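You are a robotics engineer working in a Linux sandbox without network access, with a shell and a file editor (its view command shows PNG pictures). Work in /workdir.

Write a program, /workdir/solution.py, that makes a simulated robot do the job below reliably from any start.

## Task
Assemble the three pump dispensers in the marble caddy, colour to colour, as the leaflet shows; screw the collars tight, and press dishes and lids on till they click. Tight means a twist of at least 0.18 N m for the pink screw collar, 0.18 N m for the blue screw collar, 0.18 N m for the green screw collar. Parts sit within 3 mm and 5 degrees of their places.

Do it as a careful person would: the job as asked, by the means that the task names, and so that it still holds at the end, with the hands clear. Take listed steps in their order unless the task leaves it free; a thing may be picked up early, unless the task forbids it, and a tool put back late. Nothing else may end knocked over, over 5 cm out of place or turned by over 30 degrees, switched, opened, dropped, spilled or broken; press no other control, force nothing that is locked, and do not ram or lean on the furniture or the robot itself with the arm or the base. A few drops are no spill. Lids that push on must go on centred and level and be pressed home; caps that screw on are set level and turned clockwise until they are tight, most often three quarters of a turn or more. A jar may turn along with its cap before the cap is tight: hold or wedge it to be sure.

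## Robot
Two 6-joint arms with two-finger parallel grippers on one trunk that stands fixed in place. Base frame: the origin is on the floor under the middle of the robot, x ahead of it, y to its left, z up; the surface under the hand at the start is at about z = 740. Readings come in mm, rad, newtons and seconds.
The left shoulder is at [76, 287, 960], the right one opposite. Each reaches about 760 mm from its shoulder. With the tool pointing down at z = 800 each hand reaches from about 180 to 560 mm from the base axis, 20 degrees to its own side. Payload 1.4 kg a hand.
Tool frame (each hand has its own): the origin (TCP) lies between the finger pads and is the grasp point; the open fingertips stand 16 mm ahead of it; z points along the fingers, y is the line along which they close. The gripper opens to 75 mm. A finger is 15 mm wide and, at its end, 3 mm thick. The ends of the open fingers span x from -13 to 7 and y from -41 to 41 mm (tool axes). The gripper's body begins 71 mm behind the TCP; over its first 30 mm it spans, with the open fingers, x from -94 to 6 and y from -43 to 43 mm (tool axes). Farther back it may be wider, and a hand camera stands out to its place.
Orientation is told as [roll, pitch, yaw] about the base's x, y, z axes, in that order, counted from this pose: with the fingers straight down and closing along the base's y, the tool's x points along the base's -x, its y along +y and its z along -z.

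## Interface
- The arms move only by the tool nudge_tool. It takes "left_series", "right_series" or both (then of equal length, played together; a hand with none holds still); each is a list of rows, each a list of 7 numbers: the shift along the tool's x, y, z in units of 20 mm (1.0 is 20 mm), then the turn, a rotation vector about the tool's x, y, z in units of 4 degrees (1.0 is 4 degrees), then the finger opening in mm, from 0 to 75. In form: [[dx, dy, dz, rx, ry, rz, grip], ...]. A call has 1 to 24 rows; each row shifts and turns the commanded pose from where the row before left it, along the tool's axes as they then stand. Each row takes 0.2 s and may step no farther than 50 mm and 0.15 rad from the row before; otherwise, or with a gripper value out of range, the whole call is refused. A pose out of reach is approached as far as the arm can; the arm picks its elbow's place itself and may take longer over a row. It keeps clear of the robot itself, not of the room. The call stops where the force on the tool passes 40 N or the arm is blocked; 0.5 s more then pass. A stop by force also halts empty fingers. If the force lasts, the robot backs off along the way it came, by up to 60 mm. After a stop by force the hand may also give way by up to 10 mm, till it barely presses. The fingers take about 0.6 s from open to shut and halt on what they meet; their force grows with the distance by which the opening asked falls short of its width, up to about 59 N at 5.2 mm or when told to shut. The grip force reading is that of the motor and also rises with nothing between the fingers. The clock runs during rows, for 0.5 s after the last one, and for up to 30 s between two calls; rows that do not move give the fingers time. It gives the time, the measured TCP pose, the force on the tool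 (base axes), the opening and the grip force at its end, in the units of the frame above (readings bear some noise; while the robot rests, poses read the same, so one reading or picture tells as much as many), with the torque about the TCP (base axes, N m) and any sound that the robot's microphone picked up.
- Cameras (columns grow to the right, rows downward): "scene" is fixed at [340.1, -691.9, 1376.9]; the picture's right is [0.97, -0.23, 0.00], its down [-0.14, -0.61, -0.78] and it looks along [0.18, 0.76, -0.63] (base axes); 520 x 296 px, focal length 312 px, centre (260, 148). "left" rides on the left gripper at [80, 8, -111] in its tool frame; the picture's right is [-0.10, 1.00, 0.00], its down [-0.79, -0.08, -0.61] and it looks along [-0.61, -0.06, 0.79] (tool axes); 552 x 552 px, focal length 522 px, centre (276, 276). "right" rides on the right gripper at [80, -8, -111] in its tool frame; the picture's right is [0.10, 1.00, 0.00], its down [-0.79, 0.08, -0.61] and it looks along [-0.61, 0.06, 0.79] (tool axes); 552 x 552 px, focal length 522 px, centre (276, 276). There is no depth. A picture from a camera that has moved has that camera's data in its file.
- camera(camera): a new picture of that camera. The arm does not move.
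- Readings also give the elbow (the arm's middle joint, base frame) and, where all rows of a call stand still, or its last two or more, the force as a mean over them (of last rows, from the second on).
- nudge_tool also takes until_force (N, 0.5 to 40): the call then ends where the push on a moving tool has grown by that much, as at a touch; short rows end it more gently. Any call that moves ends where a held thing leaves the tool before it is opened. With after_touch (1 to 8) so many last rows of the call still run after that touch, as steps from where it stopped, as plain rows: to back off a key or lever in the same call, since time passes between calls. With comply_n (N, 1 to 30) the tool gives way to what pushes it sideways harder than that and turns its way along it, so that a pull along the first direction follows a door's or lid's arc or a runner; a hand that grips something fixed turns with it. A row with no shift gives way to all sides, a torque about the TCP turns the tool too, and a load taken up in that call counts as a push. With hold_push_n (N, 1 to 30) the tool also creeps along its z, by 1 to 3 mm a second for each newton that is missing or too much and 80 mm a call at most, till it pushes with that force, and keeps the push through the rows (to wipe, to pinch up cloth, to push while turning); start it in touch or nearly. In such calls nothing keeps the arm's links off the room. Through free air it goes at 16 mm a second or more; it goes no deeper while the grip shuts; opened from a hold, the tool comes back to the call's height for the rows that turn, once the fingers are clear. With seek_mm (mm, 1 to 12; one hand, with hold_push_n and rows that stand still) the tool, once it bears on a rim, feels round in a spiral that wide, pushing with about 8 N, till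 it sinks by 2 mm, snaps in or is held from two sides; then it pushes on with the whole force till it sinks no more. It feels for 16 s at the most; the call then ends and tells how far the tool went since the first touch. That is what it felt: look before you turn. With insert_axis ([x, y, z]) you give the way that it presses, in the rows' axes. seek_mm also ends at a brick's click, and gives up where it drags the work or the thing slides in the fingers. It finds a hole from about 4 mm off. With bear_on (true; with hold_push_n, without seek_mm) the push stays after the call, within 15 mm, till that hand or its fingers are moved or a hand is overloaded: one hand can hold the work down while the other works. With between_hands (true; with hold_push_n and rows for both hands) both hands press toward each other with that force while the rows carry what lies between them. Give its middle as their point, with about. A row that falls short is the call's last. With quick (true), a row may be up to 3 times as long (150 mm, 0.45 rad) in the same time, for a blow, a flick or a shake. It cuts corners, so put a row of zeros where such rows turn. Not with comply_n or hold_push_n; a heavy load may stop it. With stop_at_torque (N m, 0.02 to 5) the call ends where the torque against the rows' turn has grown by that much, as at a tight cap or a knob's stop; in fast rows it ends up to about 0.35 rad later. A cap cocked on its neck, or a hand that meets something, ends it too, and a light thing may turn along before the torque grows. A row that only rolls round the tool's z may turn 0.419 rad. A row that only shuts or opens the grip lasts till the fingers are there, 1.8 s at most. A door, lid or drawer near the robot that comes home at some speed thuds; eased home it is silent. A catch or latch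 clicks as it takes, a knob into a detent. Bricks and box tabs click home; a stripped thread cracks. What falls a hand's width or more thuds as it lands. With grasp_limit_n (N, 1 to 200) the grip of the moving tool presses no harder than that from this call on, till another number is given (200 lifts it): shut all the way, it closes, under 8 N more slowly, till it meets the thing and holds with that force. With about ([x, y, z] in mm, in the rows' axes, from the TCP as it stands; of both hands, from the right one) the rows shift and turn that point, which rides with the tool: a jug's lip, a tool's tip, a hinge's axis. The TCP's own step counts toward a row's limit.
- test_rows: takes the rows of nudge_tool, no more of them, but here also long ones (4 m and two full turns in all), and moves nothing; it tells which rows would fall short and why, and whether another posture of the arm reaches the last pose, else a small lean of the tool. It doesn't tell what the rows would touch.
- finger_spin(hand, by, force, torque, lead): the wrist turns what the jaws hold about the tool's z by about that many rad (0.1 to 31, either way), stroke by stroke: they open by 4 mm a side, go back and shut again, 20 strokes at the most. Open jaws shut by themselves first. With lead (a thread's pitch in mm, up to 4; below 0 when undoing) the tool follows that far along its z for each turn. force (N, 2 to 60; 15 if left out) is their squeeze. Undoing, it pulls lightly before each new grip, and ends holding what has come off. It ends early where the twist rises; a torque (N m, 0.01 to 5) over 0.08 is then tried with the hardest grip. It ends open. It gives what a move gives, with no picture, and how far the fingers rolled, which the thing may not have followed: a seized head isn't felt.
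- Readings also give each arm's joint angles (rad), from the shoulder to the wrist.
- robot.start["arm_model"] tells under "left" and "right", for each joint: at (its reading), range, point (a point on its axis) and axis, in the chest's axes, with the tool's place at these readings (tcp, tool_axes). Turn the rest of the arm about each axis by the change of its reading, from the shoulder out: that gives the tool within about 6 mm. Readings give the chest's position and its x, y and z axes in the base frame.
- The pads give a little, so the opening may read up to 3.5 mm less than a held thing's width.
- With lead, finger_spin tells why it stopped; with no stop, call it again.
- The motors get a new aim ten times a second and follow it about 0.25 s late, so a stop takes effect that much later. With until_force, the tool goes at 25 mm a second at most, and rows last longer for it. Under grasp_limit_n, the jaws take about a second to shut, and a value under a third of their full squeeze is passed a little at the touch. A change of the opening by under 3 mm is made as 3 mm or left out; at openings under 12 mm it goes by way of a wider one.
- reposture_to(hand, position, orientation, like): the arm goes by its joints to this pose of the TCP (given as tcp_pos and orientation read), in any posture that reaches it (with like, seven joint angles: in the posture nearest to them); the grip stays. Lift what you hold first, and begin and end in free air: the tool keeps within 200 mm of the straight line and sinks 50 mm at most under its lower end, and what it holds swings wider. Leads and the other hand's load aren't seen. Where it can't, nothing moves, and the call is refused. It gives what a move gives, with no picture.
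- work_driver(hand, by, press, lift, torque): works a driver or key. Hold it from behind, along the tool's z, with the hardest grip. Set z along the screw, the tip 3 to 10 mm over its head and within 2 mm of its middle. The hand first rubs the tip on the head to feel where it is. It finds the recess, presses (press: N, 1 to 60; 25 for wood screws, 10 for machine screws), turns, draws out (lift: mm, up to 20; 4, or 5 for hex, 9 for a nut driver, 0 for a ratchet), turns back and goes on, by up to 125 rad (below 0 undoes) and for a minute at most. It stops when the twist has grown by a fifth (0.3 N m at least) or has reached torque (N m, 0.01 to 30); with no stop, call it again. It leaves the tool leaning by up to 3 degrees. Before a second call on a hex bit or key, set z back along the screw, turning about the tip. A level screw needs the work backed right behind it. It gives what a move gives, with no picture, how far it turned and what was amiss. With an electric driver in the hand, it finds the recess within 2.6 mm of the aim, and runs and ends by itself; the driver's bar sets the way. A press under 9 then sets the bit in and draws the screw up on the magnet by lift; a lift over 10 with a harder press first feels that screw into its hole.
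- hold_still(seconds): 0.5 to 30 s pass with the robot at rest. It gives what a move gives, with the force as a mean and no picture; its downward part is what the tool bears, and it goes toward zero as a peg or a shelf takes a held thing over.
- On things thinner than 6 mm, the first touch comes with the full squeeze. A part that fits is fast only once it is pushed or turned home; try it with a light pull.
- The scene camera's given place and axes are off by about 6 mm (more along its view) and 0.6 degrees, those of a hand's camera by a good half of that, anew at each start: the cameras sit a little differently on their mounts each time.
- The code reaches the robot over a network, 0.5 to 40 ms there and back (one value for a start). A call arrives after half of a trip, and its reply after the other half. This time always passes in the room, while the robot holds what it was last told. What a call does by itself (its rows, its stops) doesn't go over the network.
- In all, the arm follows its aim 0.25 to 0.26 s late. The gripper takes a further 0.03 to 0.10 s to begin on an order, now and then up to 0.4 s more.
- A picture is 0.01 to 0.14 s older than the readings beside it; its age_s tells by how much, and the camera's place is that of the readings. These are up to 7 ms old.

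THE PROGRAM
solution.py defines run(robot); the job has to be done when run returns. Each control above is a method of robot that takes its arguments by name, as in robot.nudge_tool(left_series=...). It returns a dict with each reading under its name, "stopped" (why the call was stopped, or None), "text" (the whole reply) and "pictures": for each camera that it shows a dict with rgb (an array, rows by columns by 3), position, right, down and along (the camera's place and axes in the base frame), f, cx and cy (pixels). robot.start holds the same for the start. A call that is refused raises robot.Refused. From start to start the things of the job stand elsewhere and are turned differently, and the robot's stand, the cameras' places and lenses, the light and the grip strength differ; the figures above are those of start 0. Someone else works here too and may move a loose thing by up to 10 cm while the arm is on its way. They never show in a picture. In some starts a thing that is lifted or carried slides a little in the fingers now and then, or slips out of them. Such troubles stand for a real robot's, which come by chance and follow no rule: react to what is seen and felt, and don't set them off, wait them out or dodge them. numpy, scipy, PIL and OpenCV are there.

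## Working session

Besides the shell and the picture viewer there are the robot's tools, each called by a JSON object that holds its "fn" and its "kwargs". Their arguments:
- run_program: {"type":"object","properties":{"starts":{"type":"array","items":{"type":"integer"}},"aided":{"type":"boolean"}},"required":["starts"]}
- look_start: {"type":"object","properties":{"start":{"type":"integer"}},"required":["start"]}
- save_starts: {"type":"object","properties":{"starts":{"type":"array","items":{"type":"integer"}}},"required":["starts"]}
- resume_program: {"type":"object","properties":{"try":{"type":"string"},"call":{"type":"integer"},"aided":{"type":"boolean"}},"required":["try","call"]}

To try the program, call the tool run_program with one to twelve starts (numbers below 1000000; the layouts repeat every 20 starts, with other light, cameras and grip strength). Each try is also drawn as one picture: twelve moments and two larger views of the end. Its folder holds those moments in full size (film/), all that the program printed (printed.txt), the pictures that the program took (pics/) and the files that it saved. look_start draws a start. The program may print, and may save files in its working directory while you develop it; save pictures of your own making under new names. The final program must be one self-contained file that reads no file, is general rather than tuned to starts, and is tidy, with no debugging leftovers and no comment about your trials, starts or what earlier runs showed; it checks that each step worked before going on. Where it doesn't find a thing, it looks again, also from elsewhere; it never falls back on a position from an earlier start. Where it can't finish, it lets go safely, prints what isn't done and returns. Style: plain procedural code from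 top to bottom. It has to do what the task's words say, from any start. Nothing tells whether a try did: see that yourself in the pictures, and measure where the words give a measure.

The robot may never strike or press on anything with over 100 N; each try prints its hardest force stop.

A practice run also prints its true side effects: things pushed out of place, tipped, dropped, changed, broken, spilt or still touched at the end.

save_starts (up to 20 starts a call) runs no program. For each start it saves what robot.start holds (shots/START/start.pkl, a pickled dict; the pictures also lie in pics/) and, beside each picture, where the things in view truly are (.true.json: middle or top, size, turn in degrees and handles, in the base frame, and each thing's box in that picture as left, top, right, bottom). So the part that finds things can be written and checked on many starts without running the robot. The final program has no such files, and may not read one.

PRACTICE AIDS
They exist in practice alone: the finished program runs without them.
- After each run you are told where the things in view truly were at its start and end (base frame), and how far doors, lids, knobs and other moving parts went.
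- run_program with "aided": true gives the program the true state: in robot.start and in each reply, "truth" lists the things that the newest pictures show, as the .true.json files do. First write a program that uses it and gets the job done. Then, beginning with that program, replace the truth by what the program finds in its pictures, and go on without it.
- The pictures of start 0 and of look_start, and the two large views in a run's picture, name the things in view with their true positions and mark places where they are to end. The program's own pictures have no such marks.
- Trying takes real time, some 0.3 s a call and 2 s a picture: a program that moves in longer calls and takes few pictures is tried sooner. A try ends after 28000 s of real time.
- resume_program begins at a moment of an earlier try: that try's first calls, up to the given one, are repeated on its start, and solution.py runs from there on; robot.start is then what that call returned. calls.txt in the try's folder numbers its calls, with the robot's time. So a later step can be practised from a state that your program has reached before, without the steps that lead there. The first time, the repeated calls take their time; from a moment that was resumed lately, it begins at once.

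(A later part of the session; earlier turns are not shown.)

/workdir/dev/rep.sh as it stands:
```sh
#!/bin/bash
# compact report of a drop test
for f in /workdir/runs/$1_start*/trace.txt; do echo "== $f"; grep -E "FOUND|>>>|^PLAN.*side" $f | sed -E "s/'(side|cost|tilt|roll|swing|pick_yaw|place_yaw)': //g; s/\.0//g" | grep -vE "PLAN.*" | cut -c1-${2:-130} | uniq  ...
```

{"fn": "run_program", "kwargs": {"starts": [127,128,129,130,131,132], "aided": true}}

```text
start 127: the program ran to its end; ended at 2673 s after 1150 calls; force stops 0; side effects: none; picture: runs/032_start127/film.png
truly, at the start (base frame, mm): marble dispenser caddy middle [483.0, 40.0, 753.0], turned -90.0 degrees; pink square bottle middle [487.0, 358.0, 789.0], turned -110.0 degrees; pink pump core middle [358.0, 325.0, 795.0], turned -110.0 degrees; blue square bottle middle [462.0, 288.0, 789.0], turned -110.0 degrees; blue pump core middle [409.0, 466.0, 795.0], turned -110.0 degrees; green square bottle middle [513.0, 429.0, 789.0], turned -110.0 degrees; green pump core middle [384.0, 395.0, 795.0], turned -110.0 degrees; pink screw collar middle [365.0, -177.0, 758.0], turned -90.0 degrees; steel pump dish middle [443.0, -177.0, 757.0], turned -90.0 degrees; pink dust lid middle [521.0, -327.0, 767.0], turned -90.0 degrees; blue screw collar middle [365.0, -252.0, 758.0], turned -90.0 degrees; steel pump dish middle [443.0, -252.0, 757.0], turned -90.0 degrees; blue dust lid middle [521.0, -177.0, 767.0], turned -90.0 degrees; green screw collar middle [365.0, -327.0, 758.0], turned -90.0 degrees; steel pump dish middle [443.0, -327.0, 757.0], turned -90.0 degrees; green dust lid middle [521.0, -252.0, 767.0], turned -90.0 degrees
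truly, at the end (base frame, mm): marble dispenser caddy middle [483.0, 40.0, 753.0], turned -90.0 degrees; pink square bottle middle [487.0, 108.0, 789.0], turned -90.0 degrees; pink pump core middle [486.0, 108.0, 813.0], turned -140.0 degrees; blue square bottle middle [487.0, 40.0, 789.0], turned -90.0 degrees; blue pump core middle [487.0, 40.0, 813.0], turned 136.0 degrees; green square bottle middle [487.0, -28.0, 789.0], turned -90.0 degrees; green pump core middle [487.0, -28.0, 813.0], turned -158.0 degrees; pink dust lid middle [487.0, 108.0, 854.0], turned -43.0 degrees; blue screw collar middle [487.0, 40.0, 831.0], turned 2.0 degrees; steel pump dish middle [487.0, 40.0, 859.0], turned -58.0 degrees; blue dust lid middle [551.0, 58.0, 759.0], turned 158.0 degrees; green dust lid middle [487.0, -28.0, 854.0], turned -63.0 degrees; left pump dispenser parts board middle [439.0, 375.0, 762.0], turned -110.0 degrees; right pump dispenser parts board middle [443.0, -252.0, 744.0], turned -90.0 degrees
dropped pink bottle u=0.3
dropped blue core u=0.0
dropped pink collar u=0.1
the pink collar is not where it was
dropped pink dish u=0.0
the pink dish is not where it was
dropped blue lid u=0.3
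there is no way to take the blue lid to its place
the blue lid can't be found
there is no way to take the blue lid to its place
Not fitted: blue lid
cpu 1174 calls 1150

start 128: the program ran to its end; ended at 3667 s after 1311 calls; force stops 0; side effects: pump core green on the floor; picture: runs/032_start128/film.png
truly, at the start (base frame, mm): marble dispenser caddy middle [483.0, 40.0, 753.0], turned -90.0 degrees; pink square bottle middle [490.0, 316.0, 789.0], turned -109.0 degrees; pink pump core middle [361.0, 282.0, 795.0], turned -109.0 degrees; blue square bottle middle [465.0, 246.0, 789.0], turned -109.0 degrees; green square bottle middle [515.0, 387.0, 789.0], turned -109.0 degrees; pink screw collar middle [365.0, -177.0, 758.0], turned -90.0 degrees; steel pump dish middle [443.0, -177.0, 757.0], turned -90.0 degrees; pink dust lid middle [521.0, -327.0, 767.0], turned -90.0 degrees; blue screw collar middle [365.0, -252.0, 758.0], turned -90.0 degrees; steel pump dish middle [443.0, -252.0, 757.0], turned -90.0 degrees; blue dust lid middle [521.0, -177.0, 767.0], turned -90.0 degrees; green screw collar middle [365.0, -327.0, 758.0], turned -90.0 degrees; steel pump dish middle [443.0, -327.0, 757.0], turned -90.0 degrees; green dust lid middle [521.0, -252.0, 767.0], turned -90.0 degrees; right pump dispenser parts board middle [443.0, -252.0, 744.0], turned -90.0 degrees; left pump dispenser parts board middle [443.0, 333.0, 762.0], turned -109.0 degrees
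truly, at the end (base frame, mm): marble dispenser caddy middle [483.0, 41.0, 753.0], turned -90.0 degrees; pink pump core middle [361.0, 281.0, 795.0], turned -109.0 degrees; blue square bottle middle [487.0, 41.0, 789.0], turned -90.0 degrees; blue pump core middle [487.0, 41.0, 813.0], turned -163.0 degrees; green square bottle middle [488.0, -27.0, 789.0], turned -90.0 degrees; pink screw collar middle [365.0, -177.0, 758.0], turned -90.0 degrees; steel pump dish middle [443.0, -177.0, 757.0], turned -90.0 degrees; pink dust lid middle [521.0, -327.0, 767.0], turned -90.0 degrees; blue screw collar middle [385.0, 116.0, 750.0], turned 171.0 degrees; steel pump dish middle [443.0, -252.0, 757.0], turned -90.0 degrees; blue dust lid middle [521.0, -177.0, 767.0], turned -90.0 degrees; green screw collar middle [364.0, -328.0, 758.0], turned -89.0 degrees; steel pump dish middle [443.0, -327.0, 757.0], turned -90.0 degrees; green dust lid middle [521.0, -252.0, 767.0], turned -90.0 degrees; left pump dispenser parts board middle [442.0, 332.0, 762.0], turned -109.0 degrees; right pump dispenser parts board middle [443.0, -252.0, 744.0], turned -90.0 degrees
the pink bottle is not where it was
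dropped pink bottle u=0.0
the right hand did not get through (held back)
the pink bottle can't be found
the right hand did not get through (held back)
the pink bottle can't be found
the right hand did not get through (held back)
dropped green core u=0.0
the green core can't be found
dropped blue collar u=0.0
there is no way to hold the blue collar
the blue collar can't be found
there is no way to hold the blue collar
Not fitted: pink bottle, pink core, green core, pink collar, blue collar, green collar, pink dish, blue dish, green dish, pink lid, blue lid, green lid
cpu 1450 calls 1311

start 129: the program ran to its end; ended at 2990 s after 1061 calls; force stops 0; side effects: pump dish2 on the floor; picture: runs/032_start129/film.png
truly, at the start (base frame, mm): marble dispenser caddy middle [483.0, 40.0, 753.0], turned -90.0 degrees; pink square bottle middle [488.0, 351.0, 789.0], turned -78.0 degrees; pink pump core middle [396.0, 255.0, 795.0], turned -78.0 degrees; blue square bottle middle [504.0, 278.0, 789.0], turned -78.0 degrees; blue pump core middle [364.0, 402.0, 795.0], turned -78.0 degrees; green square bottle middle [472.0, 425.0, 789.0], turned -78.0 degrees; green pump core middle [380.0, 328.0, 795.0], turned -78.0 degrees; pink screw collar middle [351.0, -167.0, 758.0], turned -93.0 degrees; steel pump dish middle [428.0, -172.0, 757.0], turned -93.0 degrees; blue screw collar middle [346.0, -242.0, 758.0], turned -93.0 degrees; steel pump dish middle [424.0, -247.0, 757.0], turned -93.0 degrees; blue dust lid middle [506.0, -176.0, 767.0], turned -93.0 degrees; green screw collar middle [342.0, -317.0, 758.0], turned -93.0 degrees; steel pump dish middle [420.0, -321.0, 757.0], turned -93.0 degrees; green dust lid middle [502.0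, -251.0, 767.0], turned -93.0 degrees; left pump dispenser parts board middle [439.0, 341.0, 762.0], turned -78.0 degrees
truly, at the end (base frame, mm): marble dispenser caddy middle [483.0, 40.0, 753.0], turned -90.0 degrees; pink square bottle middle [487.0, 109.0, 789.0], turned -90.0 degrees; pink pump core middle [487.0, 108.0, 813.0], turned -91.0 degrees; blue square bottle middle [487.0, 40.0, 789.0], turned -90.0 degrees; blue pump core middle [487.0, 40.0, 813.0], turned 68.0 degrees; green square bottle middle [487.0, -28.0, 789.0], turned -179.0 degrees; green pump core middle [487.0, -28.0, 813.0], turned -118.0 degrees; pink screw collar middle [487.0, 109.0, 831.0], turned -19.0 degrees; pink dust lid middle [487.0, 109.0, 854.0], turned 20.0 degrees; blue dust lid middle [487.0, 40.0, 854.0], turned -71.0 degrees; green dust lid middle [502.0, -251.0, 767.0], turned -93.0 degrees; left pump dispenser parts board middle [437.0, 341.0, 762.0], turned -78.0 degrees; right pump dispenser parts board middle [424.0, -247.0, 744.0], turned -93.0 degrees
dropped green bottle u=0.1
dropped blue core u=0.0
dropped pink collar u=0.1
the pink dish is not where it was
dropped green dish u=0.0
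the green dish can't be found
dropped pink lid u=0.3
Not fitted: green dish, green lid
cpu 1218 calls 1061

start 130: the program ran to its end; ended at 3090 s after 1032 calls; force stops 0; side effects: pump dish2 on the floor; picture: runs/032_start130/film.png
truly, at the start (base frame, mm): marble dispenser caddy middle [483.0, 40.0, 753.0], turned -90.0 degrees; pink square bottle middle [500.0, 366.0, 789.0], turned -99.0 degrees; pink pump core middle [380.0, 310.0, 795.0], turned -99.0 degrees; blue square bottle middle [488.0, 292.0, 789.0], turned -99.0 degrees; green square bottle middle [513.0, 440.0, 789.0], turned -99.0 degrees; pink screw collar middle [368.0, -169.0, 758.0], turned -90.0 degrees; steel pump dish middle [446.0, -169.0, 757.0], turned -90.0 degrees; pink dust lid middle [523.0, -320.0, 767.0], turned -90.0 degrees; blue screw collar middle [368.0, -244.0, 758.0], turned -90.0 degrees; steel pump dish middle [446.0, -244.0, 757.0], turned -90.0 degrees; blue dust lid middle [524.0, -170.0, 767.0], turned -90.0 degrees; green screw collar middle [367.0, -319.0, 758.0], turned -90.0 degrees; steel pump dish middle [445.0, -319.0, 757.0], turned -90.0 degrees; green dust lid middle [524.0, -245.0, 767.0], turned -90.0 degrees; right pump dispenser parts board middle [446.0, -244.0, 744.0], turned -90.0 degrees; left pump dispenser parts board middle [451.0, 375.0, 762.0], turned -99.0 degrees
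truly, at the end (base frame, mm): marble dispenser caddy middle [483.0, 40.0, 753.0], turned -90.0 degrees; pink square bottle middle [487.0, 108.0, 789.0], turned -90.0 degrees; pink pump core middle [487.0, 107.0, 813.0], turned -135.0 degrees; blue square bottle middle [487.0, 40.0, 789.0], turned -90.0 degrees; blue pump core middle [487.0, 40.0, 813.0], turned -157.0 degrees; green square bottle middle [487.0, -28.0, 789.0], turned -90.0 degrees; green pump core middle [487.0, -28.0, 813.0], turned 135.0 degrees; green dust lid middle [524.0, -245.0, 767.0], turned -90.0 degrees; left pump dispenser parts board middle [450.0, 374.0, 762.0], turned -99.0 degrees; right pump dispenser parts board middle [446.0, -244.0, 744.0], turned -90.0 degrees
dropped green bottle u=0.0
dropped green core u=0.3
dropped blue collar u=0.3
dropped green dish u=0.1
the green dish can't be found
Not fitted: green dish, green lid
cpu 1380 calls 1032

start 131: the program ran to its end; ended at 3783 s after 1242 calls; force stops 0; side effects: none; picture: runs/032_start131/film.png
truly, at the start (base frame, mm): marble dispenser caddy middle [483.0, 40.0, 753.0], turned -90.0 degrees; blue square bottle middle [491.0, 280.0, 789.0], turned -91.0 degrees; pink screw collar middle [365.0, -177.0, 758.0], turned -90.0 degrees; steel pump dish middle [443.0, -177.0, 757.0], turned -90.0 degrees; pink dust lid middle [521.0, -327.0, 767.0], turned -90.0 degrees; blue screw collar middle [365.0, -252.0, 758.0], turned -90.0 degrees; steel pump dish middle [443.0, -252.0, 757.0], turned -90.0 degrees; blue dust lid middle [521.0, -177.0, 767.0], turned -90.0 degrees; green screw collar middle [365.0, -327.0, 758.0], turned -90.0 degrees; steel pump dish middle [443.0, -327.0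, 757.0], turned -90.0 degrees; green dust lid middle [521.0, -252.0, 767.0], turned -90.0 degrees; right pump dispenser parts board middle [443.0, -252.0, 744.0], turned -90.0 degrees; left pump dispenser parts board middle [442.0, 355.0, 762.0], turned -91.0 degrees
truly, at the end (base frame, mm): marble dispenser caddy middle [483.0, 40.0, 753.0], turned -90.0 degrees; pink square bottle middle [487.0, 108.0, 789.0], turned -90.0 degrees; pink pump core middle [487.0, 108.0, 813.0], turned -113.0 degrees; blue square bottle middle [487.0, 40.0, 789.0], turned -90.0 degrees; blue pump core middle [487.0, 40.0, 813.0], turned -147.0 degrees; green square bottle middle [487.0, -28.0, 789.0], turned -90.0 degrees; green pump core middle [487.0, -28.0, 813.0], turned 22.0 degrees; pink screw collar middle [487.0, 108.0, 831.0], turned -6.0 degrees; steel pump dish middle [487.0, -28.0, 859.0], turned -76.0 degrees; pink dust lid middle [524.0, -333.0, 767.0], turned -94.0 degrees; steel pump dish middle [564.0, -268.0, 755.0], turned 90.0 degrees; blue dust lid middle [487.0, 40.0, 854.0], turned -67.0 degrees; left pump dispenser parts board middle [441.0, 355.0, 762.0], turned -91.0 degrees; right pump dispenser parts board middle [443.0, -252.0, 744.0], turned -90.0 degrees
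the green bottle is not where it was
dropped pink bottle u=0.3
dropped green core u=0.3
dropped green collar u=0.0
dropped pink dish u=0.1
the pink dish can't be found
dropped green lid u=0.1
the green lid can't be found
the green lid is not where it was
the green lid can't be found
Not fitted: pink dish, pink lid, green lid
cpu 1650 calls 1242

start 132: the program ran to its end; ended at 1700 s after 879 calls; force stops 0; side effects: none; picture: runs/032_start132/film.png
truly, at the start (base frame, mm): marble dispenser caddy middle [483.0, 40.0, 753.0], turned -90.0 degrees; pink square bottle middle [507.0, 336.0, 789.0], turned -99.0 degrees; pink pump core middle [386.0, 279.0, 795.0], turned -99.0 degrees; blue square bottle middle [495.0, 262.0, 789.0], turned -99.0 degrees; blue pump core middle [411.0, 427.0, 795.0], turned -99.0 degrees; green square bottle middle [519.0, 410.0, 789.0], turned -99.0 degrees; green pump core middle [399.0, 353.0, 795.0], turned -99.0 degrees; pink screw collar middle [323.0, -180.0, 758.0], turned -86.0 degrees; steel pump dish middle [401.0, -175.0, 757.0], turned -86.0 degrees; pink dust lid middle [488.0, -320.0, 767.0], turned -86.0 degrees; blue screw collar middle [328.0, -255.0, 758.0], turned -86.0 degrees; steel pump dish middle [406.0, -250.0, 757.0], turned -86.0 degrees; blue dust lid middle [479.0, -170.0, 767.0], turned -86.0 degrees; green screw collar middle [332.0, -329.0, 758.0], turned -86.0 degrees; steel pump dish middle [410.0, -325.0, 757.0], turned -86.0 degrees; green dust lid middle [483.0, -245.0, 767.0], turned -86.0 degrees
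truly, at the end (base frame, mm): marble dispenser caddy middle [483.0, 40.0, 753.0], turned -90.0 degrees; pink square bottle middle [487.0, 108.0, 789.0], turned -90.0 degrees; pink pump core middle [487.0, 108.0, 813.0], turned -114.0 degrees; blue square bottle middle [487.0, 40.0, 789.0], turned -90.0 degrees; blue pump core middle [488.0, 40.0, 813.0], turned -147.0 degrees; green square bottle middle [487.0, -28.0, 789.0], turned -90.0 degrees; green pump core middle [487.0, -29.0, 813.0], turned 113.0 degrees; pink dust lid middle [487.0, 108.0, 854.0], turned -43.0 degrees; blue dust lid middle [487.0, 40.0, 854.0], turned -65.0 degrees; green dust lid middle [487.0, -28.0, 854.0], turned -160.0 degrees; left pump dispenser parts board middle [457.0, 343.0, 762.0], turned -99.0 degrees; right pump dispenser parts board middle [406.0, -250.0, 744.0], turned -86.0 degrees
dropped green bottle u=0.0
dropped green core u=0.0
dropped pink collar u=0.0
dropped pink dish u=0.0
dropped green lid u=0.3
All three dispensers are assembled.
cpu 276 calls 879
```

```bash
cd /workdir; dev/rep.sh 032 170
```

```text
== /workdir/runs/032_start127/trace.txt
      1 >>> dropped pink bottle u=0.3
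      1 FOUND pink bottle ([487, 289, 790], 1, '') truth [([486, 284, 789], -109, 0)] 9s 8 calls
      1 >>> dropped blue core u=0
      1 FOUND blue core ([342, 538, 754], 88, '') truth [([340, 528, 752], -84, 88)] 14s 30 calls
      1 >>> dropped pink collar u=0.1
      1 FOUND pink collar ([377, -178, 768], 112, '') truth [([380, -179, 767], -169, 113)] 8s 9 calls
      1 >>> the pink collar is not where it was
      1 FOUND pink collar ([377, -178, 768], 112, '') truth [([380, -179, 767], -169, 113)] 8s 9 calls
      1 FOUND pink collar ([377, -178, 768], 113, '') truth [([380, -179, 767], -169, 113)] 7s 9 calls
      1 FOUND pink collar ([377, -177, 767], 112, '') truth [([380, -179, 767], -169, 113)] 10s 10 calls
      1 FOUND pink collar ([377, -178, 768], 113, '') truth [([380, -179, 767], -169, 113)] 8s 8 calls
      1 >>> dropped pink dish u=0
      1 FOUND pink dish ([434, -178, 752], 12, '') truth [([443, -327, 757], -90, 0)] 13s 8 calls
      1 >>> the pink dish is not where it was
      1 FOUND pink dish ([433, -177, 757], 43, '') truth [([443, -327, 757], -90, 0)] 12s 8 calls
      1 >>> dropped blue lid u=0.3
      1 FOUND blue lid ([548, 59, 762], 89, '') truth [([551, 58, 759], 158, 90)] 15s 27 calls
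      1 >>> there is no way to take the blue lid to its place
      1 FOUND blue lid ([548, 59, 761], 89, '') truth [([551, 58, 759], 158, 90)] 10s 12 calls
      1 FOUND blue lid ([548, 59, 761], 90, '') truth [([551, 58, 759], 158, 90)] 4s 8 calls
      1 FOUND blue lid None truth [([551, 58, 759], 158, 90)] 26s 30 calls
      1 >>> the blue lid can't be found
      1 FOUND blue lid None truth [([551, 58, 759], 158, 90)] 31s 26 calls
      1 FOUND blue lid None truth [([551, 58, 759], 158, 90)] 33s 26 calls
      1 FOUND blue lid None truth [([551, 58, 759], 158, 90)] 21s 18 calls
      1 FOUND blue lid None truth [([551, 58, 759], 158, 90)] 23s 24 calls
      1 FOUND blue lid ([549, 60, 761], 89, '') truth [([551, 58, 759], 158, 90)] 10s 12 calls
      1 >>> there is no way to take the blue lid to its place
      1 >>> Not fitted: blue lid
      1 >>> cpu 1174 calls 1150
== /workdir/runs/032_start128/trace.txt
      1 >>> the pink bottle is not where it was
      1 FOUND pink bottle ([471, 401, 789], 0, '') truth [([493, 394, 789], -111, 0)] 2s 2 calls
      1 >>> dropped pink bottle u=0
      1 FOUND pink bottle ([538, 358, 774], 90, '') truth [([559, 351, 772], -117, 90)] 11s 8 calls
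      1 >>> the right hand did not get through (held back)
      1 FOUND pink bottle ([335, 3, 764], 90, '') truth [([351, 2, 764], -136, 90)] 10s 8 calls
      1 FOUND pink bottle ([335, 3, 764], 90, '') truth [([351, 2, 764], -136, 90)] 32s 15 calls
      1 FOUND pink bottle None truth [([351, 2, 764], -136, 90)] 0s 0 calls
      1 >>> the pink bottle can't be found
      1 FOUND pink bottle ([335, 3, 764], 90, '') truth [([351, 2, 764], -136, 90)] 19s 12 calls
      1 >>> the right hand did not get through (held back)
      1 FOUND pink bottle ([335, 3, 764], 90, '') truth [([351, 2, 764], -136, 90)] 22s 12 calls
      1 FOUND pink bottle None truth [([351, 2, 764], -136, 90)] 51s 16 calls
      1 >>> the pink bottle can't be found
      1 FOUND pink bottle ([335, 3, 764], 90, '') truth [([351, 2, 764], -136, 90)] 9s 8 calls
      1 >>> the right hand did not get through (held back)
      1 >>> dropped green core u=0
      1 FOUND green core None truth [([250, 320, 10], -122, 81)] 46s 40 calls
      1 >>> the green core can't be found
      1 FOUND green core None truth [([250, 320, 10], -122, 81)] 58s 42 calls
      1 FOUND green core None truth [([250, 320, 10], -122, 81)] 42s 40 calls
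      1 FOUND green core None truth [([250, 320, 10], -122, 81)] 56s 38 calls
      1 FOUND green core None truth [([250, 320, 10], -122, 81)] 112s 46 calls
      1 FOUND green core None truth [([250, 320, 10], -122, 81)] 56s 38 calls
      1 FOUND green core None truth [([250, 320, 10], -122, 81)] 126s 46 calls
      1 FOUND green core None truth [([250, 320, 10], -122, 81)] 78s 46 calls
      1 FOUND green core None truth [([250, 320, 10], -122, 81)] 71s 38 calls
      1 >>> dropped blue collar u=0
      1 FOUND blue collar ([367, -295, 760], 179, '') truth [([385, -295, 758], 129, 180)] 8s 8 calls
      1 >>> there is no way to hold the blue collar
      1 FOUND blue collar ([371, 118, 751], 179, '') truth [([386, 117, 750], -73, 180)] 7s 8 calls
      1 FOUND blue collar ([373, 118, 752], 179, '') truth [([387, 117, 750], -102, 180)] 7s 8 calls
      1 FOUND blue collar ([372, 118, 751], 179, '') truth [([387, 117, 750], -102, 180)] 7s 8 calls
      1 FOUND blue collar ([372, 118, 752], 179, '') truth [([387, 117, 750], -116, 180)] 9s 8 calls
      1 FOUND blue collar ([371, 117, 752], 179, '') truth [([386, 116, 750], 169, 180)] 6s 8 calls
      1 FOUND blue collar ([371, 117, 752], 179, '') truth [([385, 116, 750], 125, 180)] 7s 10 calls
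      1 FOUND blue collar None truth [([387, 117, 750], 124, 180)] 11s 12 calls
      1 >>> the blue collar can't be found
      1 FOUND blue collar ([371, 118, 752], 179, '') truth [([387, 117, 750], 124, 180)] 8s 8 calls
      1 >>> there is no way to hold the blue collar
      1 >>> Not fitted: pink bottle, pink core, green core, pink collar, blue collar, green collar, pink dish, blue dish, green dish, pink lid, blue lid, green lid
      1 >>> cpu 1450 calls 1311
== /workdir/runs/032_start129/trace.txt
      1 >>> dropped green bottle u=0.1
      1 FOUND green bottle ([462, 448, 773], 90, '') truth [([452, 434, 772], -78, 90)] 10s 8 calls
      1 >>> dropped blue core u=0
      1 FOUND blue core ([314, 383, 755], 88, '') truth [([306, 370, 752], -78, 88)] 30s 37 calls
      1 >>> dropped pink collar u=0.1
      1 FOUND pink collar ([361, -120, 757], 1, '') truth [([352, -130, 758], -95, 0)] 7s 8 calls
      1 >>> the pink dish is not where it was
      1 FOUND pink dish ([349, -191, 749], 0, '') truth [([420, -321, 757], -93, 0)] 2s 4 calls
      1 >>> dropped green dish u=0
      1 FOUND green dish None truth [([-1574, -991, 9], -57, 0)] 120s 28 calls
      1 >>> the green dish can't be found
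      1 FOUND green dish None truth [([-1574, -991, 9], -57, 0)] 124s 34 calls
      1 FOUND green dish None truth [([-1574, -991, 9], -57, 0)] 137s 26 calls
      1 FOUND green dish None truth [([-1574, -991, 9], -57, 0)] 99s 18 calls
      1 FOUND green dish None truth [([-1574, -991, 9], -57, 0)] 109s 28 calls
      1 FOUND green dish None truth [([-1574, -991, 9], -57, 0)] 101s 24 calls
      1 FOUND green dish None truth [([-1574, -991, 9], -57, 0)] 22s 4 calls
      1 FOUND green dish None truth [([-1574, -991, 9], -57, 0)] 118s 22 calls
      1 FOUND green dish None truth [([-1574, -991, 9], -57, 0)] 123s 21 calls
      1 >>> dropped pink lid u=0.3
      1 FOUND pink lid ([420, -202, 768], 179, '') truth [([411, -210, 767], -76, 180)] 5s 8 calls
      1 >>> Not fitted: green dish, green lid
      1 >>> cpu 1218 calls 1061
== /workdir/runs/032_start130/trace.txt
      1 >>> dropped green bottle u=0
      1 FOUND green bottle ([584, 432, 771], 99, '') truth [([593, 429, 769], -94, 100)] 11s 8 calls
      1 >>> dropped green core u=0.3
      1 FOUND green core ([494, 302, 758], 81, '') truth [([503, 298, 758], 154, 81)] 18s 30 calls
      1 >>> dropped blue collar u=0.3
      1 FOUND blue collar ([405, -172, 756], 1, '') truth [([411, -173, 758], -91, 0)] 6s 9 calls
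      1 >>> dropped green dish u=0.1
      1 FOUND green dish None truth [([-1198, -291, 11], -18, 48)] 140s 37 calls
      1 >>> the green dish can't be found
      1 FOUND green dish None truth [([-1198, -291, 11], -18, 48)] 129s 29 calls
      1 FOUND green dish None truth [([-1198, -291, 11], -18, 48)] 143s 26 calls
      1 FOUND green dish None truth [([-1198, -291, 11], -18, 48)] 100s 18 calls
      1 FOUND green dish None truth [([-1198, -291, 11], -18, 48)] 147s 26 calls
      1 FOUND green dish None truth [([-1198, -291, 11], -18, 48)] 114s 23 calls
      1 FOUND green dish None truth [([-1198, -291, 11], -18, 48)] 128s 20 calls
      1 FOUND green dish None truth [([-1198, -291, 11], -18, 48)] 111s 26 calls
      1 FOUND green dish None truth [([-1198, -291, 11], -18, 48)] 131s 26 calls
      1 >>> Not fitted: green dish, green lid
      1 >>> cpu 1380 calls 1032
== /workdir/runs/032_start131/trace.txt
      1 >>> the green bottle is not where it was
      1 FOUND green bottle ([438, 455, 791], 0, '') truth [([435, 448, 789], -101, 0)] 2s 2 calls
      1 >>> dropped pink bottle u=0.3
      1 FOUND pink bottle ([582, 357, 770], 99, '') truth [([579, 352, 768], -94, 99)] 11s 8 calls
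      1 >>> dropped green core u=0.3
      1 FOUND green core ([387, 199, 751], 80, '') truth [([386, 192, 750], -120, 81)] 21s 32 calls
      1 >>> dropped green collar u=0
      1 FOUND green collar ([351, -323, 757], 1, '') truth [([351, -326, 758], -89, 0)] 7s 8 calls
      1 >>> dropped pink dish u=0.1
      1 FOUND pink dish None truth [([443, -327, 757], -90, 0)] 112s 26 calls
      1 >>> the pink dish can't be found
      1 FOUND pink dish None truth [([443, -327, 757], -90, 0)] 126s 45 calls
      1 FOUND pink dish None truth [([443, -327, 757], -90, 0)] 121s 32 calls
      1 FOUND pink dish None truth [([443, -327, 757], -90, 0)] 121s 39 calls
      1 FOUND pink dish None truth [([487, 40, 859], -48, 0)] 143s 35 calls
      1 FOUND pink dish None truth [([487, 40, 859], -48, 0)] 119s 40 calls
      1 FOUND pink dish None truth [([487, 40, 859], -48, 0)] 137s 32 calls
      1 FOUND pink dish None truth [([487, 40, 859], -48, 0)] 129s 32 calls
      1 FOUND pink dish None truth [([487, 40, 859], -48, 0)] 107s 46 calls
      1 >>> dropped green lid u=0.1
      1 FOUND green lid None truth [([266, -289, 759], -82, 180)] 21s 26 calls
      1 >>> the green lid can't be found
      1 FOUND green lid ([268, -286, 756], 176, '') truth [([266, -289, 759], -82, 180)] 21s 22 calls
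      1 >>> the green lid is not where it was
      1 FOUND green lid ([370, -3, 761], 180, '') truth [([370, -5, 759], -12, 180)] 5s 8 calls
      1 FOUND green lid ([371, -3, 761], 180, '') truth [([370, -5, 759], -12, 180)] 4s 8 calls
      1 FOUND green lid ([371, -4, 761], 180, '') truth [([370, -5, 759], -12, 180)] 7s 8 calls
      1 FOUND green lid ([370, -3, 761], 180, '') truth [([370, -5, 759], -12, 180)] 6s 10 calls
      1 FOUND green lid ([370, -3, 761], 180, '') truth [([370, -5, 759], -12, 180)] 5s 8 calls
      1 FOUND green lid ([370, -4, 762], 180, '') truth [([370, -5, 759], -12, 180)] 5s 8 calls
      1 FOUND green lid None truth [([370, -5, 759], -12, 180)] 1s 2 calls
      1 >>> the green lid can't be found
      1 >>> Not fitted: pink dish, pink lid, green lid
      1 >>> cpu 1650 calls 1242
== /workdir/runs/032_start132/trace.txt
      1 >>> dropped green bottle u=0
      1 FOUND green bottle ([503, 412, 791], 1, '') truth [([508, 409, 789], -103, 0)] 9s 8 calls
      1 >>> dropped green core u=0
      1 FOUND green core ([449, 309, 762], 80, '') truth [([456, 309, 758], 106, 81)] 16s 28 calls
      1 >>> dropped pink collar u=0
      1 FOUND pink collar ([318, -162, 756], 0, '') truth [([321, -164, 758], -86, 0)] 9s 9 calls
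      1 >>> dropped pink dish u=0
      1 FOUND pink dish ([398, -176, 755], 1, '') truth [([410, -325, 757], -86, 0)] 11s 8 calls
      1 >>> dropped green lid u=0.3
      1 FOUND green lid ([317, -236, 766], 1, '') truth [([320, -237, 767], -88, 0)] 16s 18 calls
      1 >>> All three dispensers are assembled.
      1 >>> cpu 276 calls 879
```

View /workdir/runs/032_start128/film.png

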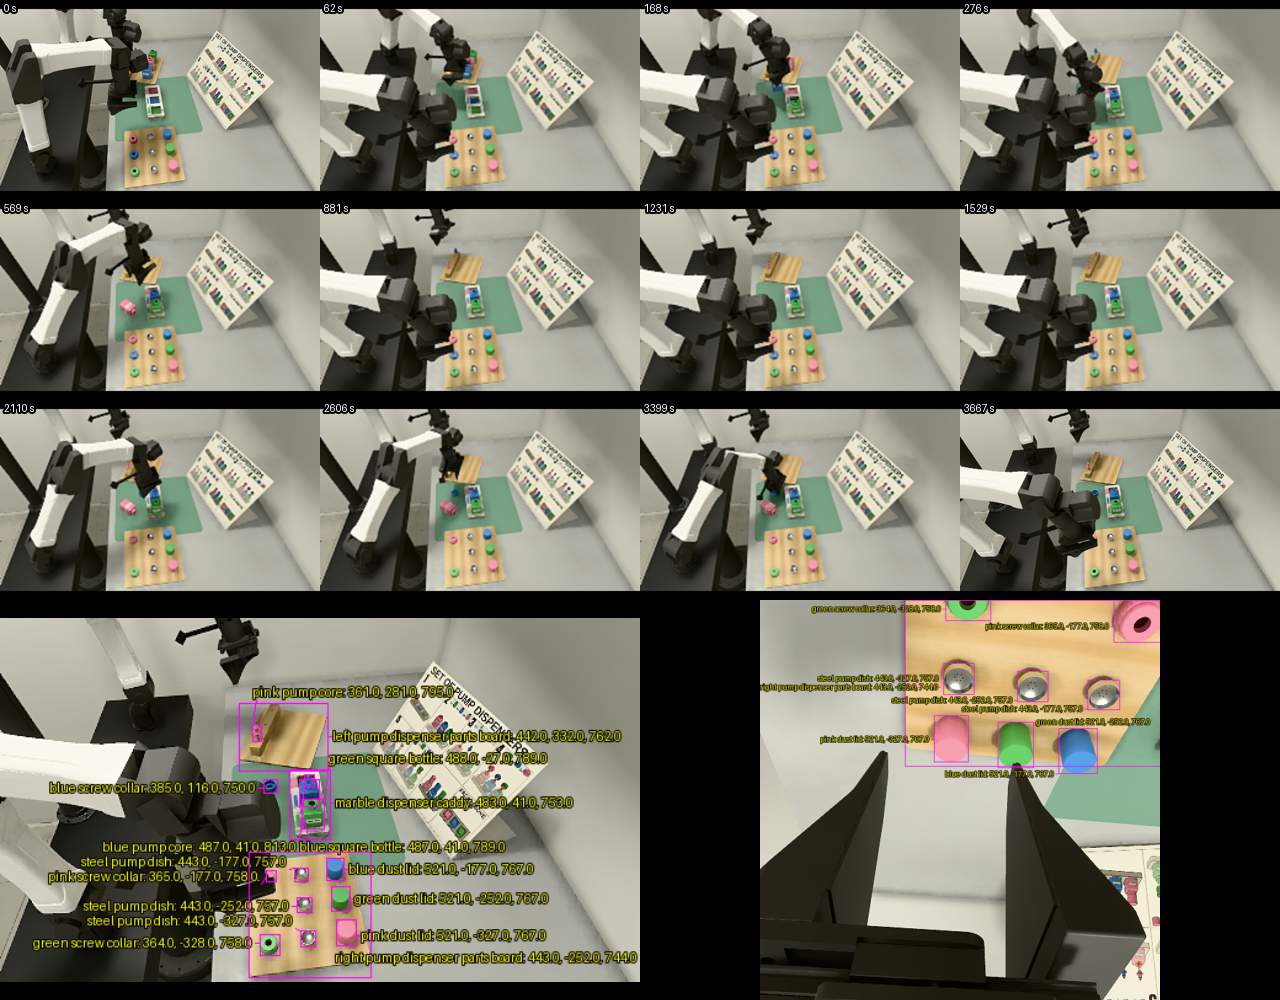

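```bash
cd /workdir; cat dev/harness.py; cat dev/off.py; ls runs/032_start128 | head -30
```

```text
# ---------------------------------------------------------------- dev harness
import pickle, time, sys, traceback, builtins
np.set_printoptions(precision=2, suppress=True, linewidth=170)
LOG, TRUTH = [], {}
DEV = Record(view=None, rgb=None, marks=[], n=0, arms=None, things=None, depth=0, file=open('trace.txt', 'w'), quiet=False)
def fmt(d):
    return "[" + " ".join(f"{v:.1f}" for v in d[:3]) + " | " + " ".join(f"{v / DEG:.1f}" for v in d[3:]) + "]"
def trace(*a):
    builtins.print(*a, file=DEV.file, flush=True)
def print(*a):
    builtins.print(*a); trace('>>>', *a)
class Spy:
    def __init__(s, robot):
        s.robot, s.start, s.Refused, s.n = robot, robot.start, robot.Refused, 0
    def __getattr__(s, name):
        def call(**kw):
            rep = getattr(s.robot, name)(**kw)
            s.n += 1; rep['n'] = s.n
            for t in rep.get('truth') or []:
                TRUTH[t['name']] = t
            if rep.get('stopped') or rep.get('heard'):
                trace(f"  !{s.n}", rep.get('stopped'), rep.get('heard'))
            lean_rep = dict(rep)
            if rep.get('pictures'):
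                lean_rep['pictures'] = {k: {**p, 'rgb': None} for k, p in rep['pictures'].items()}
                DEV.rgb_new = list(rep['pictures'].values())[0]['rgb']
                cv2.imwrite(f"raw{s.n:04d}.png", DEV.rgb_new[:, :, ::-1], [cv2.IMWRITE_PNG_COMPRESSION, 1])
            LOG.append((name, kw, lean_rep))
            return rep
        return call
_locate, _look, _sight, _measure, _inspect, _fit, _spot, _best_plan, _grip, _calibrate, _run, _follow = locate, look, sight, measure, inspect, fit, spot, best_plan, grip, calibrate, run, follow
def flush():
    if DEV.view is not None and DEV.marks:
        im = cv2.resize(DEV.rgb, None, fx=2, fy=2, interpolation=cv2.INTER_CUBIC)
        for at, col in DEV.marks:
            for p in at:
                cv2.circle(im, tuple(np.round(((p + 0.5) * 2 - 0.5) * 8).astype(int)), 7, col, -1, cv2.LINE_AA, 3)
        cv2.imwrite(f"ov{DEV.n:04d}.jpg", im[:830][::-1, ::-1, ::-1], [cv2.IMWRITE_JPEG_QUALITY, 80])
    DEV.marks = []
def look(arm):
    flush()
    v = _look(arm)
    DEV.view, DEV.rgb, DEV.n = v, DEV.rgb_new, arm.robot.n
    trace(f" #{DEV.n} t={arm.reply['clock']:.0f} tool {tool_pose(arm)[:3, 3]} open {arm.opening}")
    return v
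def locate(view, shape, prior, spread, screens=(), tries=3):
    f = DEV.last = _locate(view, shape, prior, spread, screens, tries)
    DEV.marks.append((outline(view, shape, f.pose, screens)[1], (255, 255, 0) if f.quality > 0.6 else (255, 0, 0)))
    return f
def sight(view, obstacles, thing, shift, lean):
    prior = thing.pose; ok = _sight(view, obstacles, thing, shift, lean); f = DEV.last
    share = tint_share(view, thing.shape, f.pose, thing.tint, screens_of(obstacles))
    trace("    ", thing.name, 'ok' if ok else 'FAIL', f"q {f.quality:.2f} n {f.support:.0f} tint {share:.2f}", fmt(gap(f.pose, prior)))
    return ok
def spot(view, obstacles, thing, middle, reach, doubt=2.0):
    t = time.process_time(); f = _spot(view, obstacles, thing, middle, reach, doubt)
    trace("     spot", thing.name, f and (round(float(f.quality), 2), round(f.support), f.pose[:3, 3].round().tolist(), round(yaw_of(f.pose) / DEG)), f"{time.process_time() - t:.1f}s")
    return f
def truth(thing):
    for name, t in TRUTH.items():
        if thing.kind in name and (thing.kind == 'dish' or thing.colour in name) and 'board' not in name:
            return t['centre'], t['yaw'], t['tilt']
def off(things, thing):
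    seat = seat_of(things, thing)
    return fmt(np.r_[thing.pose[:3, 3] - seat[:3, 3], np.cross(seat[:3, 2], thing.pose[:3, 2])[:2], 0 if thing.shape.round else (yaw_of(thing.pose) - yaw_of(seat) + np.pi / 4) % (np.pi / 2) - np.pi / 4])
def measure(arm, things, lean=0.02):
    r = _measure(arm, things, lean); trace('  OFF', off(things, arm.held), 'truth', truth(arm.held), truth(base_of(things, arm.held))); return r
def inspect(arm, things, thing):
    r = _inspect(arm, things, thing); trace('  INSPECT', off(things, thing), 'truth', truth(thing), truth(base_of(things, thing))); return r
def best_plan(arms, things, thing, start, end, swing=0.0, tilts=FITTING_TILTS):
    t = time.process_time(); p = _best_plan(arms, things, thing, start, end, swing, tilts)
    if p or tilts is FITTING_TILTS: trace('PLAN', thing.name, p and {k: v if k == 'side' else round(float(v) / (1 if k == 'cost' else DEG), 1) for k, v in vars(p).items()}, f"{time.process_time() - t:.1f}s"); return p
def grip(arm, thing):
    before = inv(tool_pose(arm)) @ thing.pose
    try: _grip(arm, thing)
    finally: trace('  grip', arm.opening, arm.reply[arm.side + '_grip_force'], 'part in tool', carry(before, PARTS[thing.kind].grip * UP) - PINCH)
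def follow(arm, path, push=0.0, **options):
    r = _follow(arm, path, push, **options)
    if np.max(push) > 0:
        trace(f'  push {np.max(push)} rows {len(path)} F', arm.reply[arm.side + '_wrist_force'], 'T', arm.reply[arm.side + '_ft_torque'], f"yaw {yaw_of(tool_pose(arm)) / DEG:.0f}")
    return r
def calibrate(arm, things):
    _calibrate(arm, things); trace('CALIBRATED', arm.side, fmt(gap(arm.mount, arm.given_mount)), arm.errors[:6] / DEG, arm.errors[12:15], arm.white, things['caddy'].pose[:3, 3], yaw_of(things['caddy'].pose) / DEG, truth(things['caddy']))
def fit(arms, things, thing):
    if thing.fitted: return
    checkpoint(thing.kind + '_' + thing.colour, arms, things)
    return _fit(arms, things, thing)
def checkpoint(name, arms, things):
    n = arms['left'].robot.n
    pickle.dump(({s: {k: v for k, v in vars(a).items() if k != 'robot'} for s, a in arms.items()}, things, n), open(name + '.ck', 'wb')); trace('CHECKPOINT', name, n)
RESUME = None
def run(robot):
    global prepare
    robot = Spy(robot)
    if RESUME:
        A, T, robot.n = pickle.load(open('/workdir/runs/' + RESUME + '.ck', 'rb'))
        robot.start = {**robot.start, **pickle.load(open('/workdir/runs/' + RESUME.split('/')[0] + '/start.pkl', 'rb'))}
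        def prepare(arms, things):
            things.update(T)
            for s in arms: vars(arms[s]).update(A[s])
    pickle.dump(dict(robot.start), open('start.pkl', 'wb'))
    pickle.dump({s: {k: robot.start['pictures'][s][k] for k in ('f', 'cx', 'cy')} for s in ('left', 'right')}, open('lens.pkl', 'wb'))
    try:
        _run(robot)
    except Exception:
        print(traceback.format_exc()[-900:])
    finally:
        flush(); pickle.dump(LOG, open('log.pkl', 'wb'))
        print('cpu', round(time.process_time()), 'calls', robot.n)
"""offline helpers: load program modules and logged runs"""
import pickle, glob, numpy as np, cv2, types, sys
def prog():
    m = types.ModuleType('prog'); sys.modules['prog'] = m
    exec(compile(''.join(open(f).read() for f in sorted(glob.glob('/workdir/dev/p[0-9].py'))), 'prog', 'exec'), m.__dict__)
    return m
def raw(run, n): return cv2.imread(f'/workdir/runs/{run}/raw{n:04d}.png')[:, :, ::-1].copy()
def load(run, name): return pickle.load(open(f'/workdir/runs/{run}/{name}', 'rb'))
def fmt(d): return "[" + " ".join(f"{v:.1f}" for v in d[:3]) + " | " + " ".join(f"{np.degrees(v):.1f}" for v in d[3:]) + "]"
np.set_printoptions(precision=2, suppress=True, linewidth=170)
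bottle_blue.ck
bottle_green.ck
bottle_pink.ck
calls.txt
collar_blue.ck
core_blue.ck
core_green.ck
film
film.png
lens.pkl
log.pkl
ov0006.jpg
ov0008.jpg
ov0010.jpg
ov0012.jpg
ov0014.jpg
ov0016.jpg
ov0018.jpg
ov0020.jpg
ov0022.jpg
ov0027.jpg
ov0029.jpg
ov0031.jpg
ov0033.jpg
ov0035.jpg
ov0037.jpg
ov0039.jpg
ov0041.jpg
ov0043.jpg
ov0045.jpg
```

```bash
cd /workdir; grep -E "CALIBRATED" runs/032_start128/trace.txt runs/032_start131/trace.txt | cut -c1-220; grep -n -B12 "held back" runs/032_start128/trace.txt | head -30 | cut -c1-200; grep -E "^PLAN green lid.*side" runs/032_start131/trace.txt | awk '{$NF=""; print}' | uniq -c | head -12 | cut -c1-170; cat dev/t_fall.py
```

```text
runs/032_start128/trace.txt:CALIBRATED right [5.1 4.9 -4.5 | 0.3 0.2 -0.1] [-0.2   0.22 -0.02  4.26 -0.64  3.04] [-0.   -0.   -0.84] [0.96 1.   0.94] [467.57  42.95 740.  ] -90.15299324925805 ([483.0, 40.0, 753.0], -90.0
runs/032_start128/trace.txt:CALIBRATED left [-0.4 -2.3 1.9 | 0.0 0.2 -0.0] [-0.05  0.41  0.28  2.75  3.25 -1.01] [-7.63 -5.78 -0.78] [1.03 1.   0.9 ] [467.57  42.95 740.  ] -88.73927290565234 ([483.0, 40.0, 753.0], -90.0
runs/032_start131/trace.txt:CALIBRATED right [-3.2 2.1 -1.0 | -0.1 0.1 0.1] [-0.14 -0.46  0.46 -0.73 -1.64  2.64] [-0.   -0.   -0.48] [1.02 1.   0.91] [483.65  45.74 740.  ] -89.8372380286087 ([483.0, 40.0, 753.0], -90.0
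runs/032_start131/trace.txt:CALIBRATED left [-3.3 -2.6 6.7 | -0.0 -0.1 0.0] [-0.03 -0.54  0.31  0.77 -1.42 -1.2 ] [ 7.32  9.74 -1.11] [1.02 1.   0.91] [483.65  45.74 740.  ] -90.2432632858521 ([483.0, 40.0, 753.0], -90.0
141- #129 t=267 tool [539.05 358.02 776.49] open 47.5
142-     pink bottle ok q 0.97 n 176 tint 0.50 [-1.4 0.3 0.6 | -0.2 0.5 0.3]
143- #131 t=270 tool [536.33 357.48 811.  ] open 47.5
144-     pink bottle ok q 0.88 n 176 tint 0.50 [-0.0 0.0 -0.0 | -0.0 -0.0 0.0]
145-  push 3.0 rows 18 F [-0.1, -1.6, 1.3] T [0.07, 0.1, 0.01] yaw -45
146-PLAN pink bottle {'side': 'right', 'cost': 22.4, 'tilt': 60.0, 'roll': 24.0, 'swing': 0.0, 'pick_yaw': -44.9, 'place_yaw': 1.2} 0.5s
147- #140 t=296 tool [337.28  -9.17 824.25] open 70.0
148-     pink bottle ok q 0.96 n 179 tint 1.00 [-1.9 4.4 1.0 | 0.2 0.2 -1.8]
149- #142 t=299 tool [338.57  -2.73 797.44] open 69.9
150-     pink bottle ok q 0.94 n 186 tint 0.88 [-0.2 0.2 -0.3 | -0.1 0.1 0.0]
151- #144 t=301 tool [339.08  -1.93 794.6 ] open 69.5
152-     pink bottle ok q 0.95 n 189 tint 0.88 [-0.2 1.1 -2.0 | -0.1 0.3 0.7]
153:>>> the right hand did not get through (held back)
--
190- #200 t=468 tool [297.   -43.33 884.15] open 75.0
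191- #202 t=472 tool [331.68 -63.2  885.61] open 75.0
192-FOUND pink bottle ([335.0, 3.0, 764.0], 90, '') truth [([351.0, 2.0, 764.0], -136.0, 90)] 19s 12 calls
193-PLAN pink bottle {'side': 'right', 'cost': 24.6, 'tilt': 60.0, 'roll': 24.0, 'swing': 0.0, 'pick_yaw': -46.4, 'place_yaw': 1.2} 0.5s
194- #205 t=482 tool [340.64  -5.53 824.9 ] open 70.0
195-     pink bottle ok q 0.96 n 173 tint 1.00 [-0.5 1.3 2.0 | 0.4 -0.1 0.1]
196- #207 t=484 tool [339.9   -3.13 796.52] open 69.9
197-     pink bottle ok q 0.96 n 192 tint 0.88 [-1.9 1.5 -0.9 | -0.1 0.2 0.3]
198- #209 t=486 tool [340.05  -2.28 794.31] open 69.5
199-     pink bottle ok q 0.97 n 193 tint 0.88 [-0.5 0.3 -1.9 | -0.1 0.2 0.2]
200- #211 t=489 tool [339.82  -2.24 795.02] open 69.5
201-     pink bottle ok q 0.97 n 192 tint 0.88 [-0.1 0.1 -0.2 | -0.1 0.0 0.1]
202:>>> the right hand did not get through (held back)
--
227- #253 t=640 tool [ 352.41 -121.7   948.97] open 75.0
228- #255 t=650 tool [277.24  16.04 888.45] open 75.0
      1 PLAN green lid {'side': 'right', 'cost': 4.6, 'tilt': 25.0, 'roll': 0.0, 'swing': 0.0, 'pick_yaw': 6.3, 'place_yaw': 33.0} 
      1 PLAN green lid {'side': 'right', 'cost': 9.0, 'tilt': 185.0, 'roll': 0.0, 'swing': 0.0, 'pick_yaw': 3.9, 'place_yaw': 74.1} 
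      1 PLAN green lid {'side': 'right', 'cost': 19.4, 'tilt': 145.0, 'roll': 0.0, 'swing': 0.0, 'pick_yaw': 134.2, 'place_yaw': 0.0} 
      1 PLAN green lid {'side': 'right', 'cost': 17.4, 'tilt': 145.0, 'roll': 0.0, 'swing': 0.0, 'pick_yaw': 134.2, 'place_yaw': 45.0} 
      1 PLAN green lid {'side': 'right', 'cost': 19.2, 'tilt': 230.0, 'roll': 0.0, 'swing': 0.0, 'pick_yaw': 29.2, 'place_yaw': 135.0} 
      1 PLAN green lid {'side': 'left', 'cost': 19.0, 'tilt': 145.0, 'roll': 0.0, 'swing': 0.0, 'pick_yaw': -134.0, 'place_yaw': -90.0} 
      1 PLAN green lid {'side': 'right', 'cost': 21.3, 'tilt': 145.0, 'roll': 0.0, 'swing': 0.0, 'pick_yaw': 134.2, 'place_yaw': -0.0} 
      1 PLAN green lid {'side': 'right', 'cost': 19.0, 'tilt': 145.0, 'roll': 0.0, 'swing': 0.0, 'pick_yaw': 134.2, 'place_yaw': 45.0} 
      1 PLAN green lid {'side': 'right', 'cost': 17.8, 'tilt': 145.0, 'roll': 0.0, 'swing': 0.0, 'pick_yaw': 134.2, 'place_yaw': 90.0} 
      1 PLAN green lid {'side': 'right', 'cost': 18.3, 'tilt': 145.0, 'roll': 0.0, 'swing': 0.0, 'pick_yaw': 134.2, 'place_yaw': 0.0} 
      1 PLAN green lid {'side': 'right', 'cost': 20.2, 'tilt': 145.0, 'roll': 0.0, 'swing': 0.0, 'pick_yaw': 134.2, 'place_yaw': -45.0} 
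      1 PLAN green lid {'side': 'right', 'cost': 12.8, 'tilt': 60.0, 'roll': 0.0, 'swing': 0.0, 'pick_yaw': -45.0, 'place_yaw': 33.0} 
from t_plan import *
rng=np.random.default_rng(int(sys.argv[1]))
def staged(k,kind,colour):
    arms,things=world(k)
    for a in arms.values(): go(a,things,P.frame((300,a.sign*330,985),P.hand_axes(15*D,0)),'rest')
    for kd in P.KINDS:
        for c in P.COLOURS[::-1] if kd in P.KINDS[:2] else P.COLOURS:
            t=things[kd,c]
            if (kd,c)==(kind,colour): return arms,things,t
            t.pose=P.seat_of(things,t); t.fitted=True
            if kd!='bottle':
                b=P.base_of(things,t); b.shape,t.pose=P.joined(b.shape,t.shape,P.home_of(t)),None
for n in range(int(sys.argv[2])):
    kind=P.KINDS[n%5] if len(sys.argv)<4 else sys.argv[3]; c=P.COLOURS[rng.integers(3)]
    arms,things,t=staged(rng.integers(20),kind,c)
    o=t.pose[:2,3]; s=P.seat_of(things,t)[:2,3]
    while True:
        pitch=rng.choice(P.PARTS[kind].lies); yaw=rng.uniform(-180,180)
        xy=o+(s-o)*rng.uniform()+rng.normal(size=2)*55+(30,0)
        pose=P.frame((*xy,748 if abs(xy[1]-20)>190 else 740))@P.resting(t.shape,pitch*D,yaw*D)
        if P.room_of(P.others(things,t),P.carry(pose,t.shape.edges[:,:3])).min()>1: break
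    t.pose=pose; t0=time.time(); out=[]
    try:
        for _ in range(4):
            p=P.best_plan(arms,things,t,t.pose,P.seat_of(things,t))
            if p: out.append(f'FIT r{p.roll/D:.0f} {p.side[0]}{p.tilt/D:.0f},{p.pick_yaw/D:.0f},{p.place_yaw/D:.0f}'); break
            place,p=P.plan_relay(arms,things,t); t.pose=place; t.side=p.side
            out.append(f'relay r{p.roll/D:.0f} {p.side[0]}{p.tilt/D:.0f},{p.pick_yaw/D:.0f},{p.place_yaw/D:.0f}->{place[:2,3].astype(int).tolist()} lean{P.lean_of(place)/D:.0f}')
        else: out.append('LOOP')
    except P.Trouble as e: out.append('NONE')
    room=P.room_of(P.others(things,t),P.middle_of(t.shape,pose)[None])[0]
    print(t.name,xy.astype(int),f'p{pitch} y{yaw:.0f} room{room:.0f}:',' | '.join(out),f'{time.time()-t0:.0f}s',flush=True)
```

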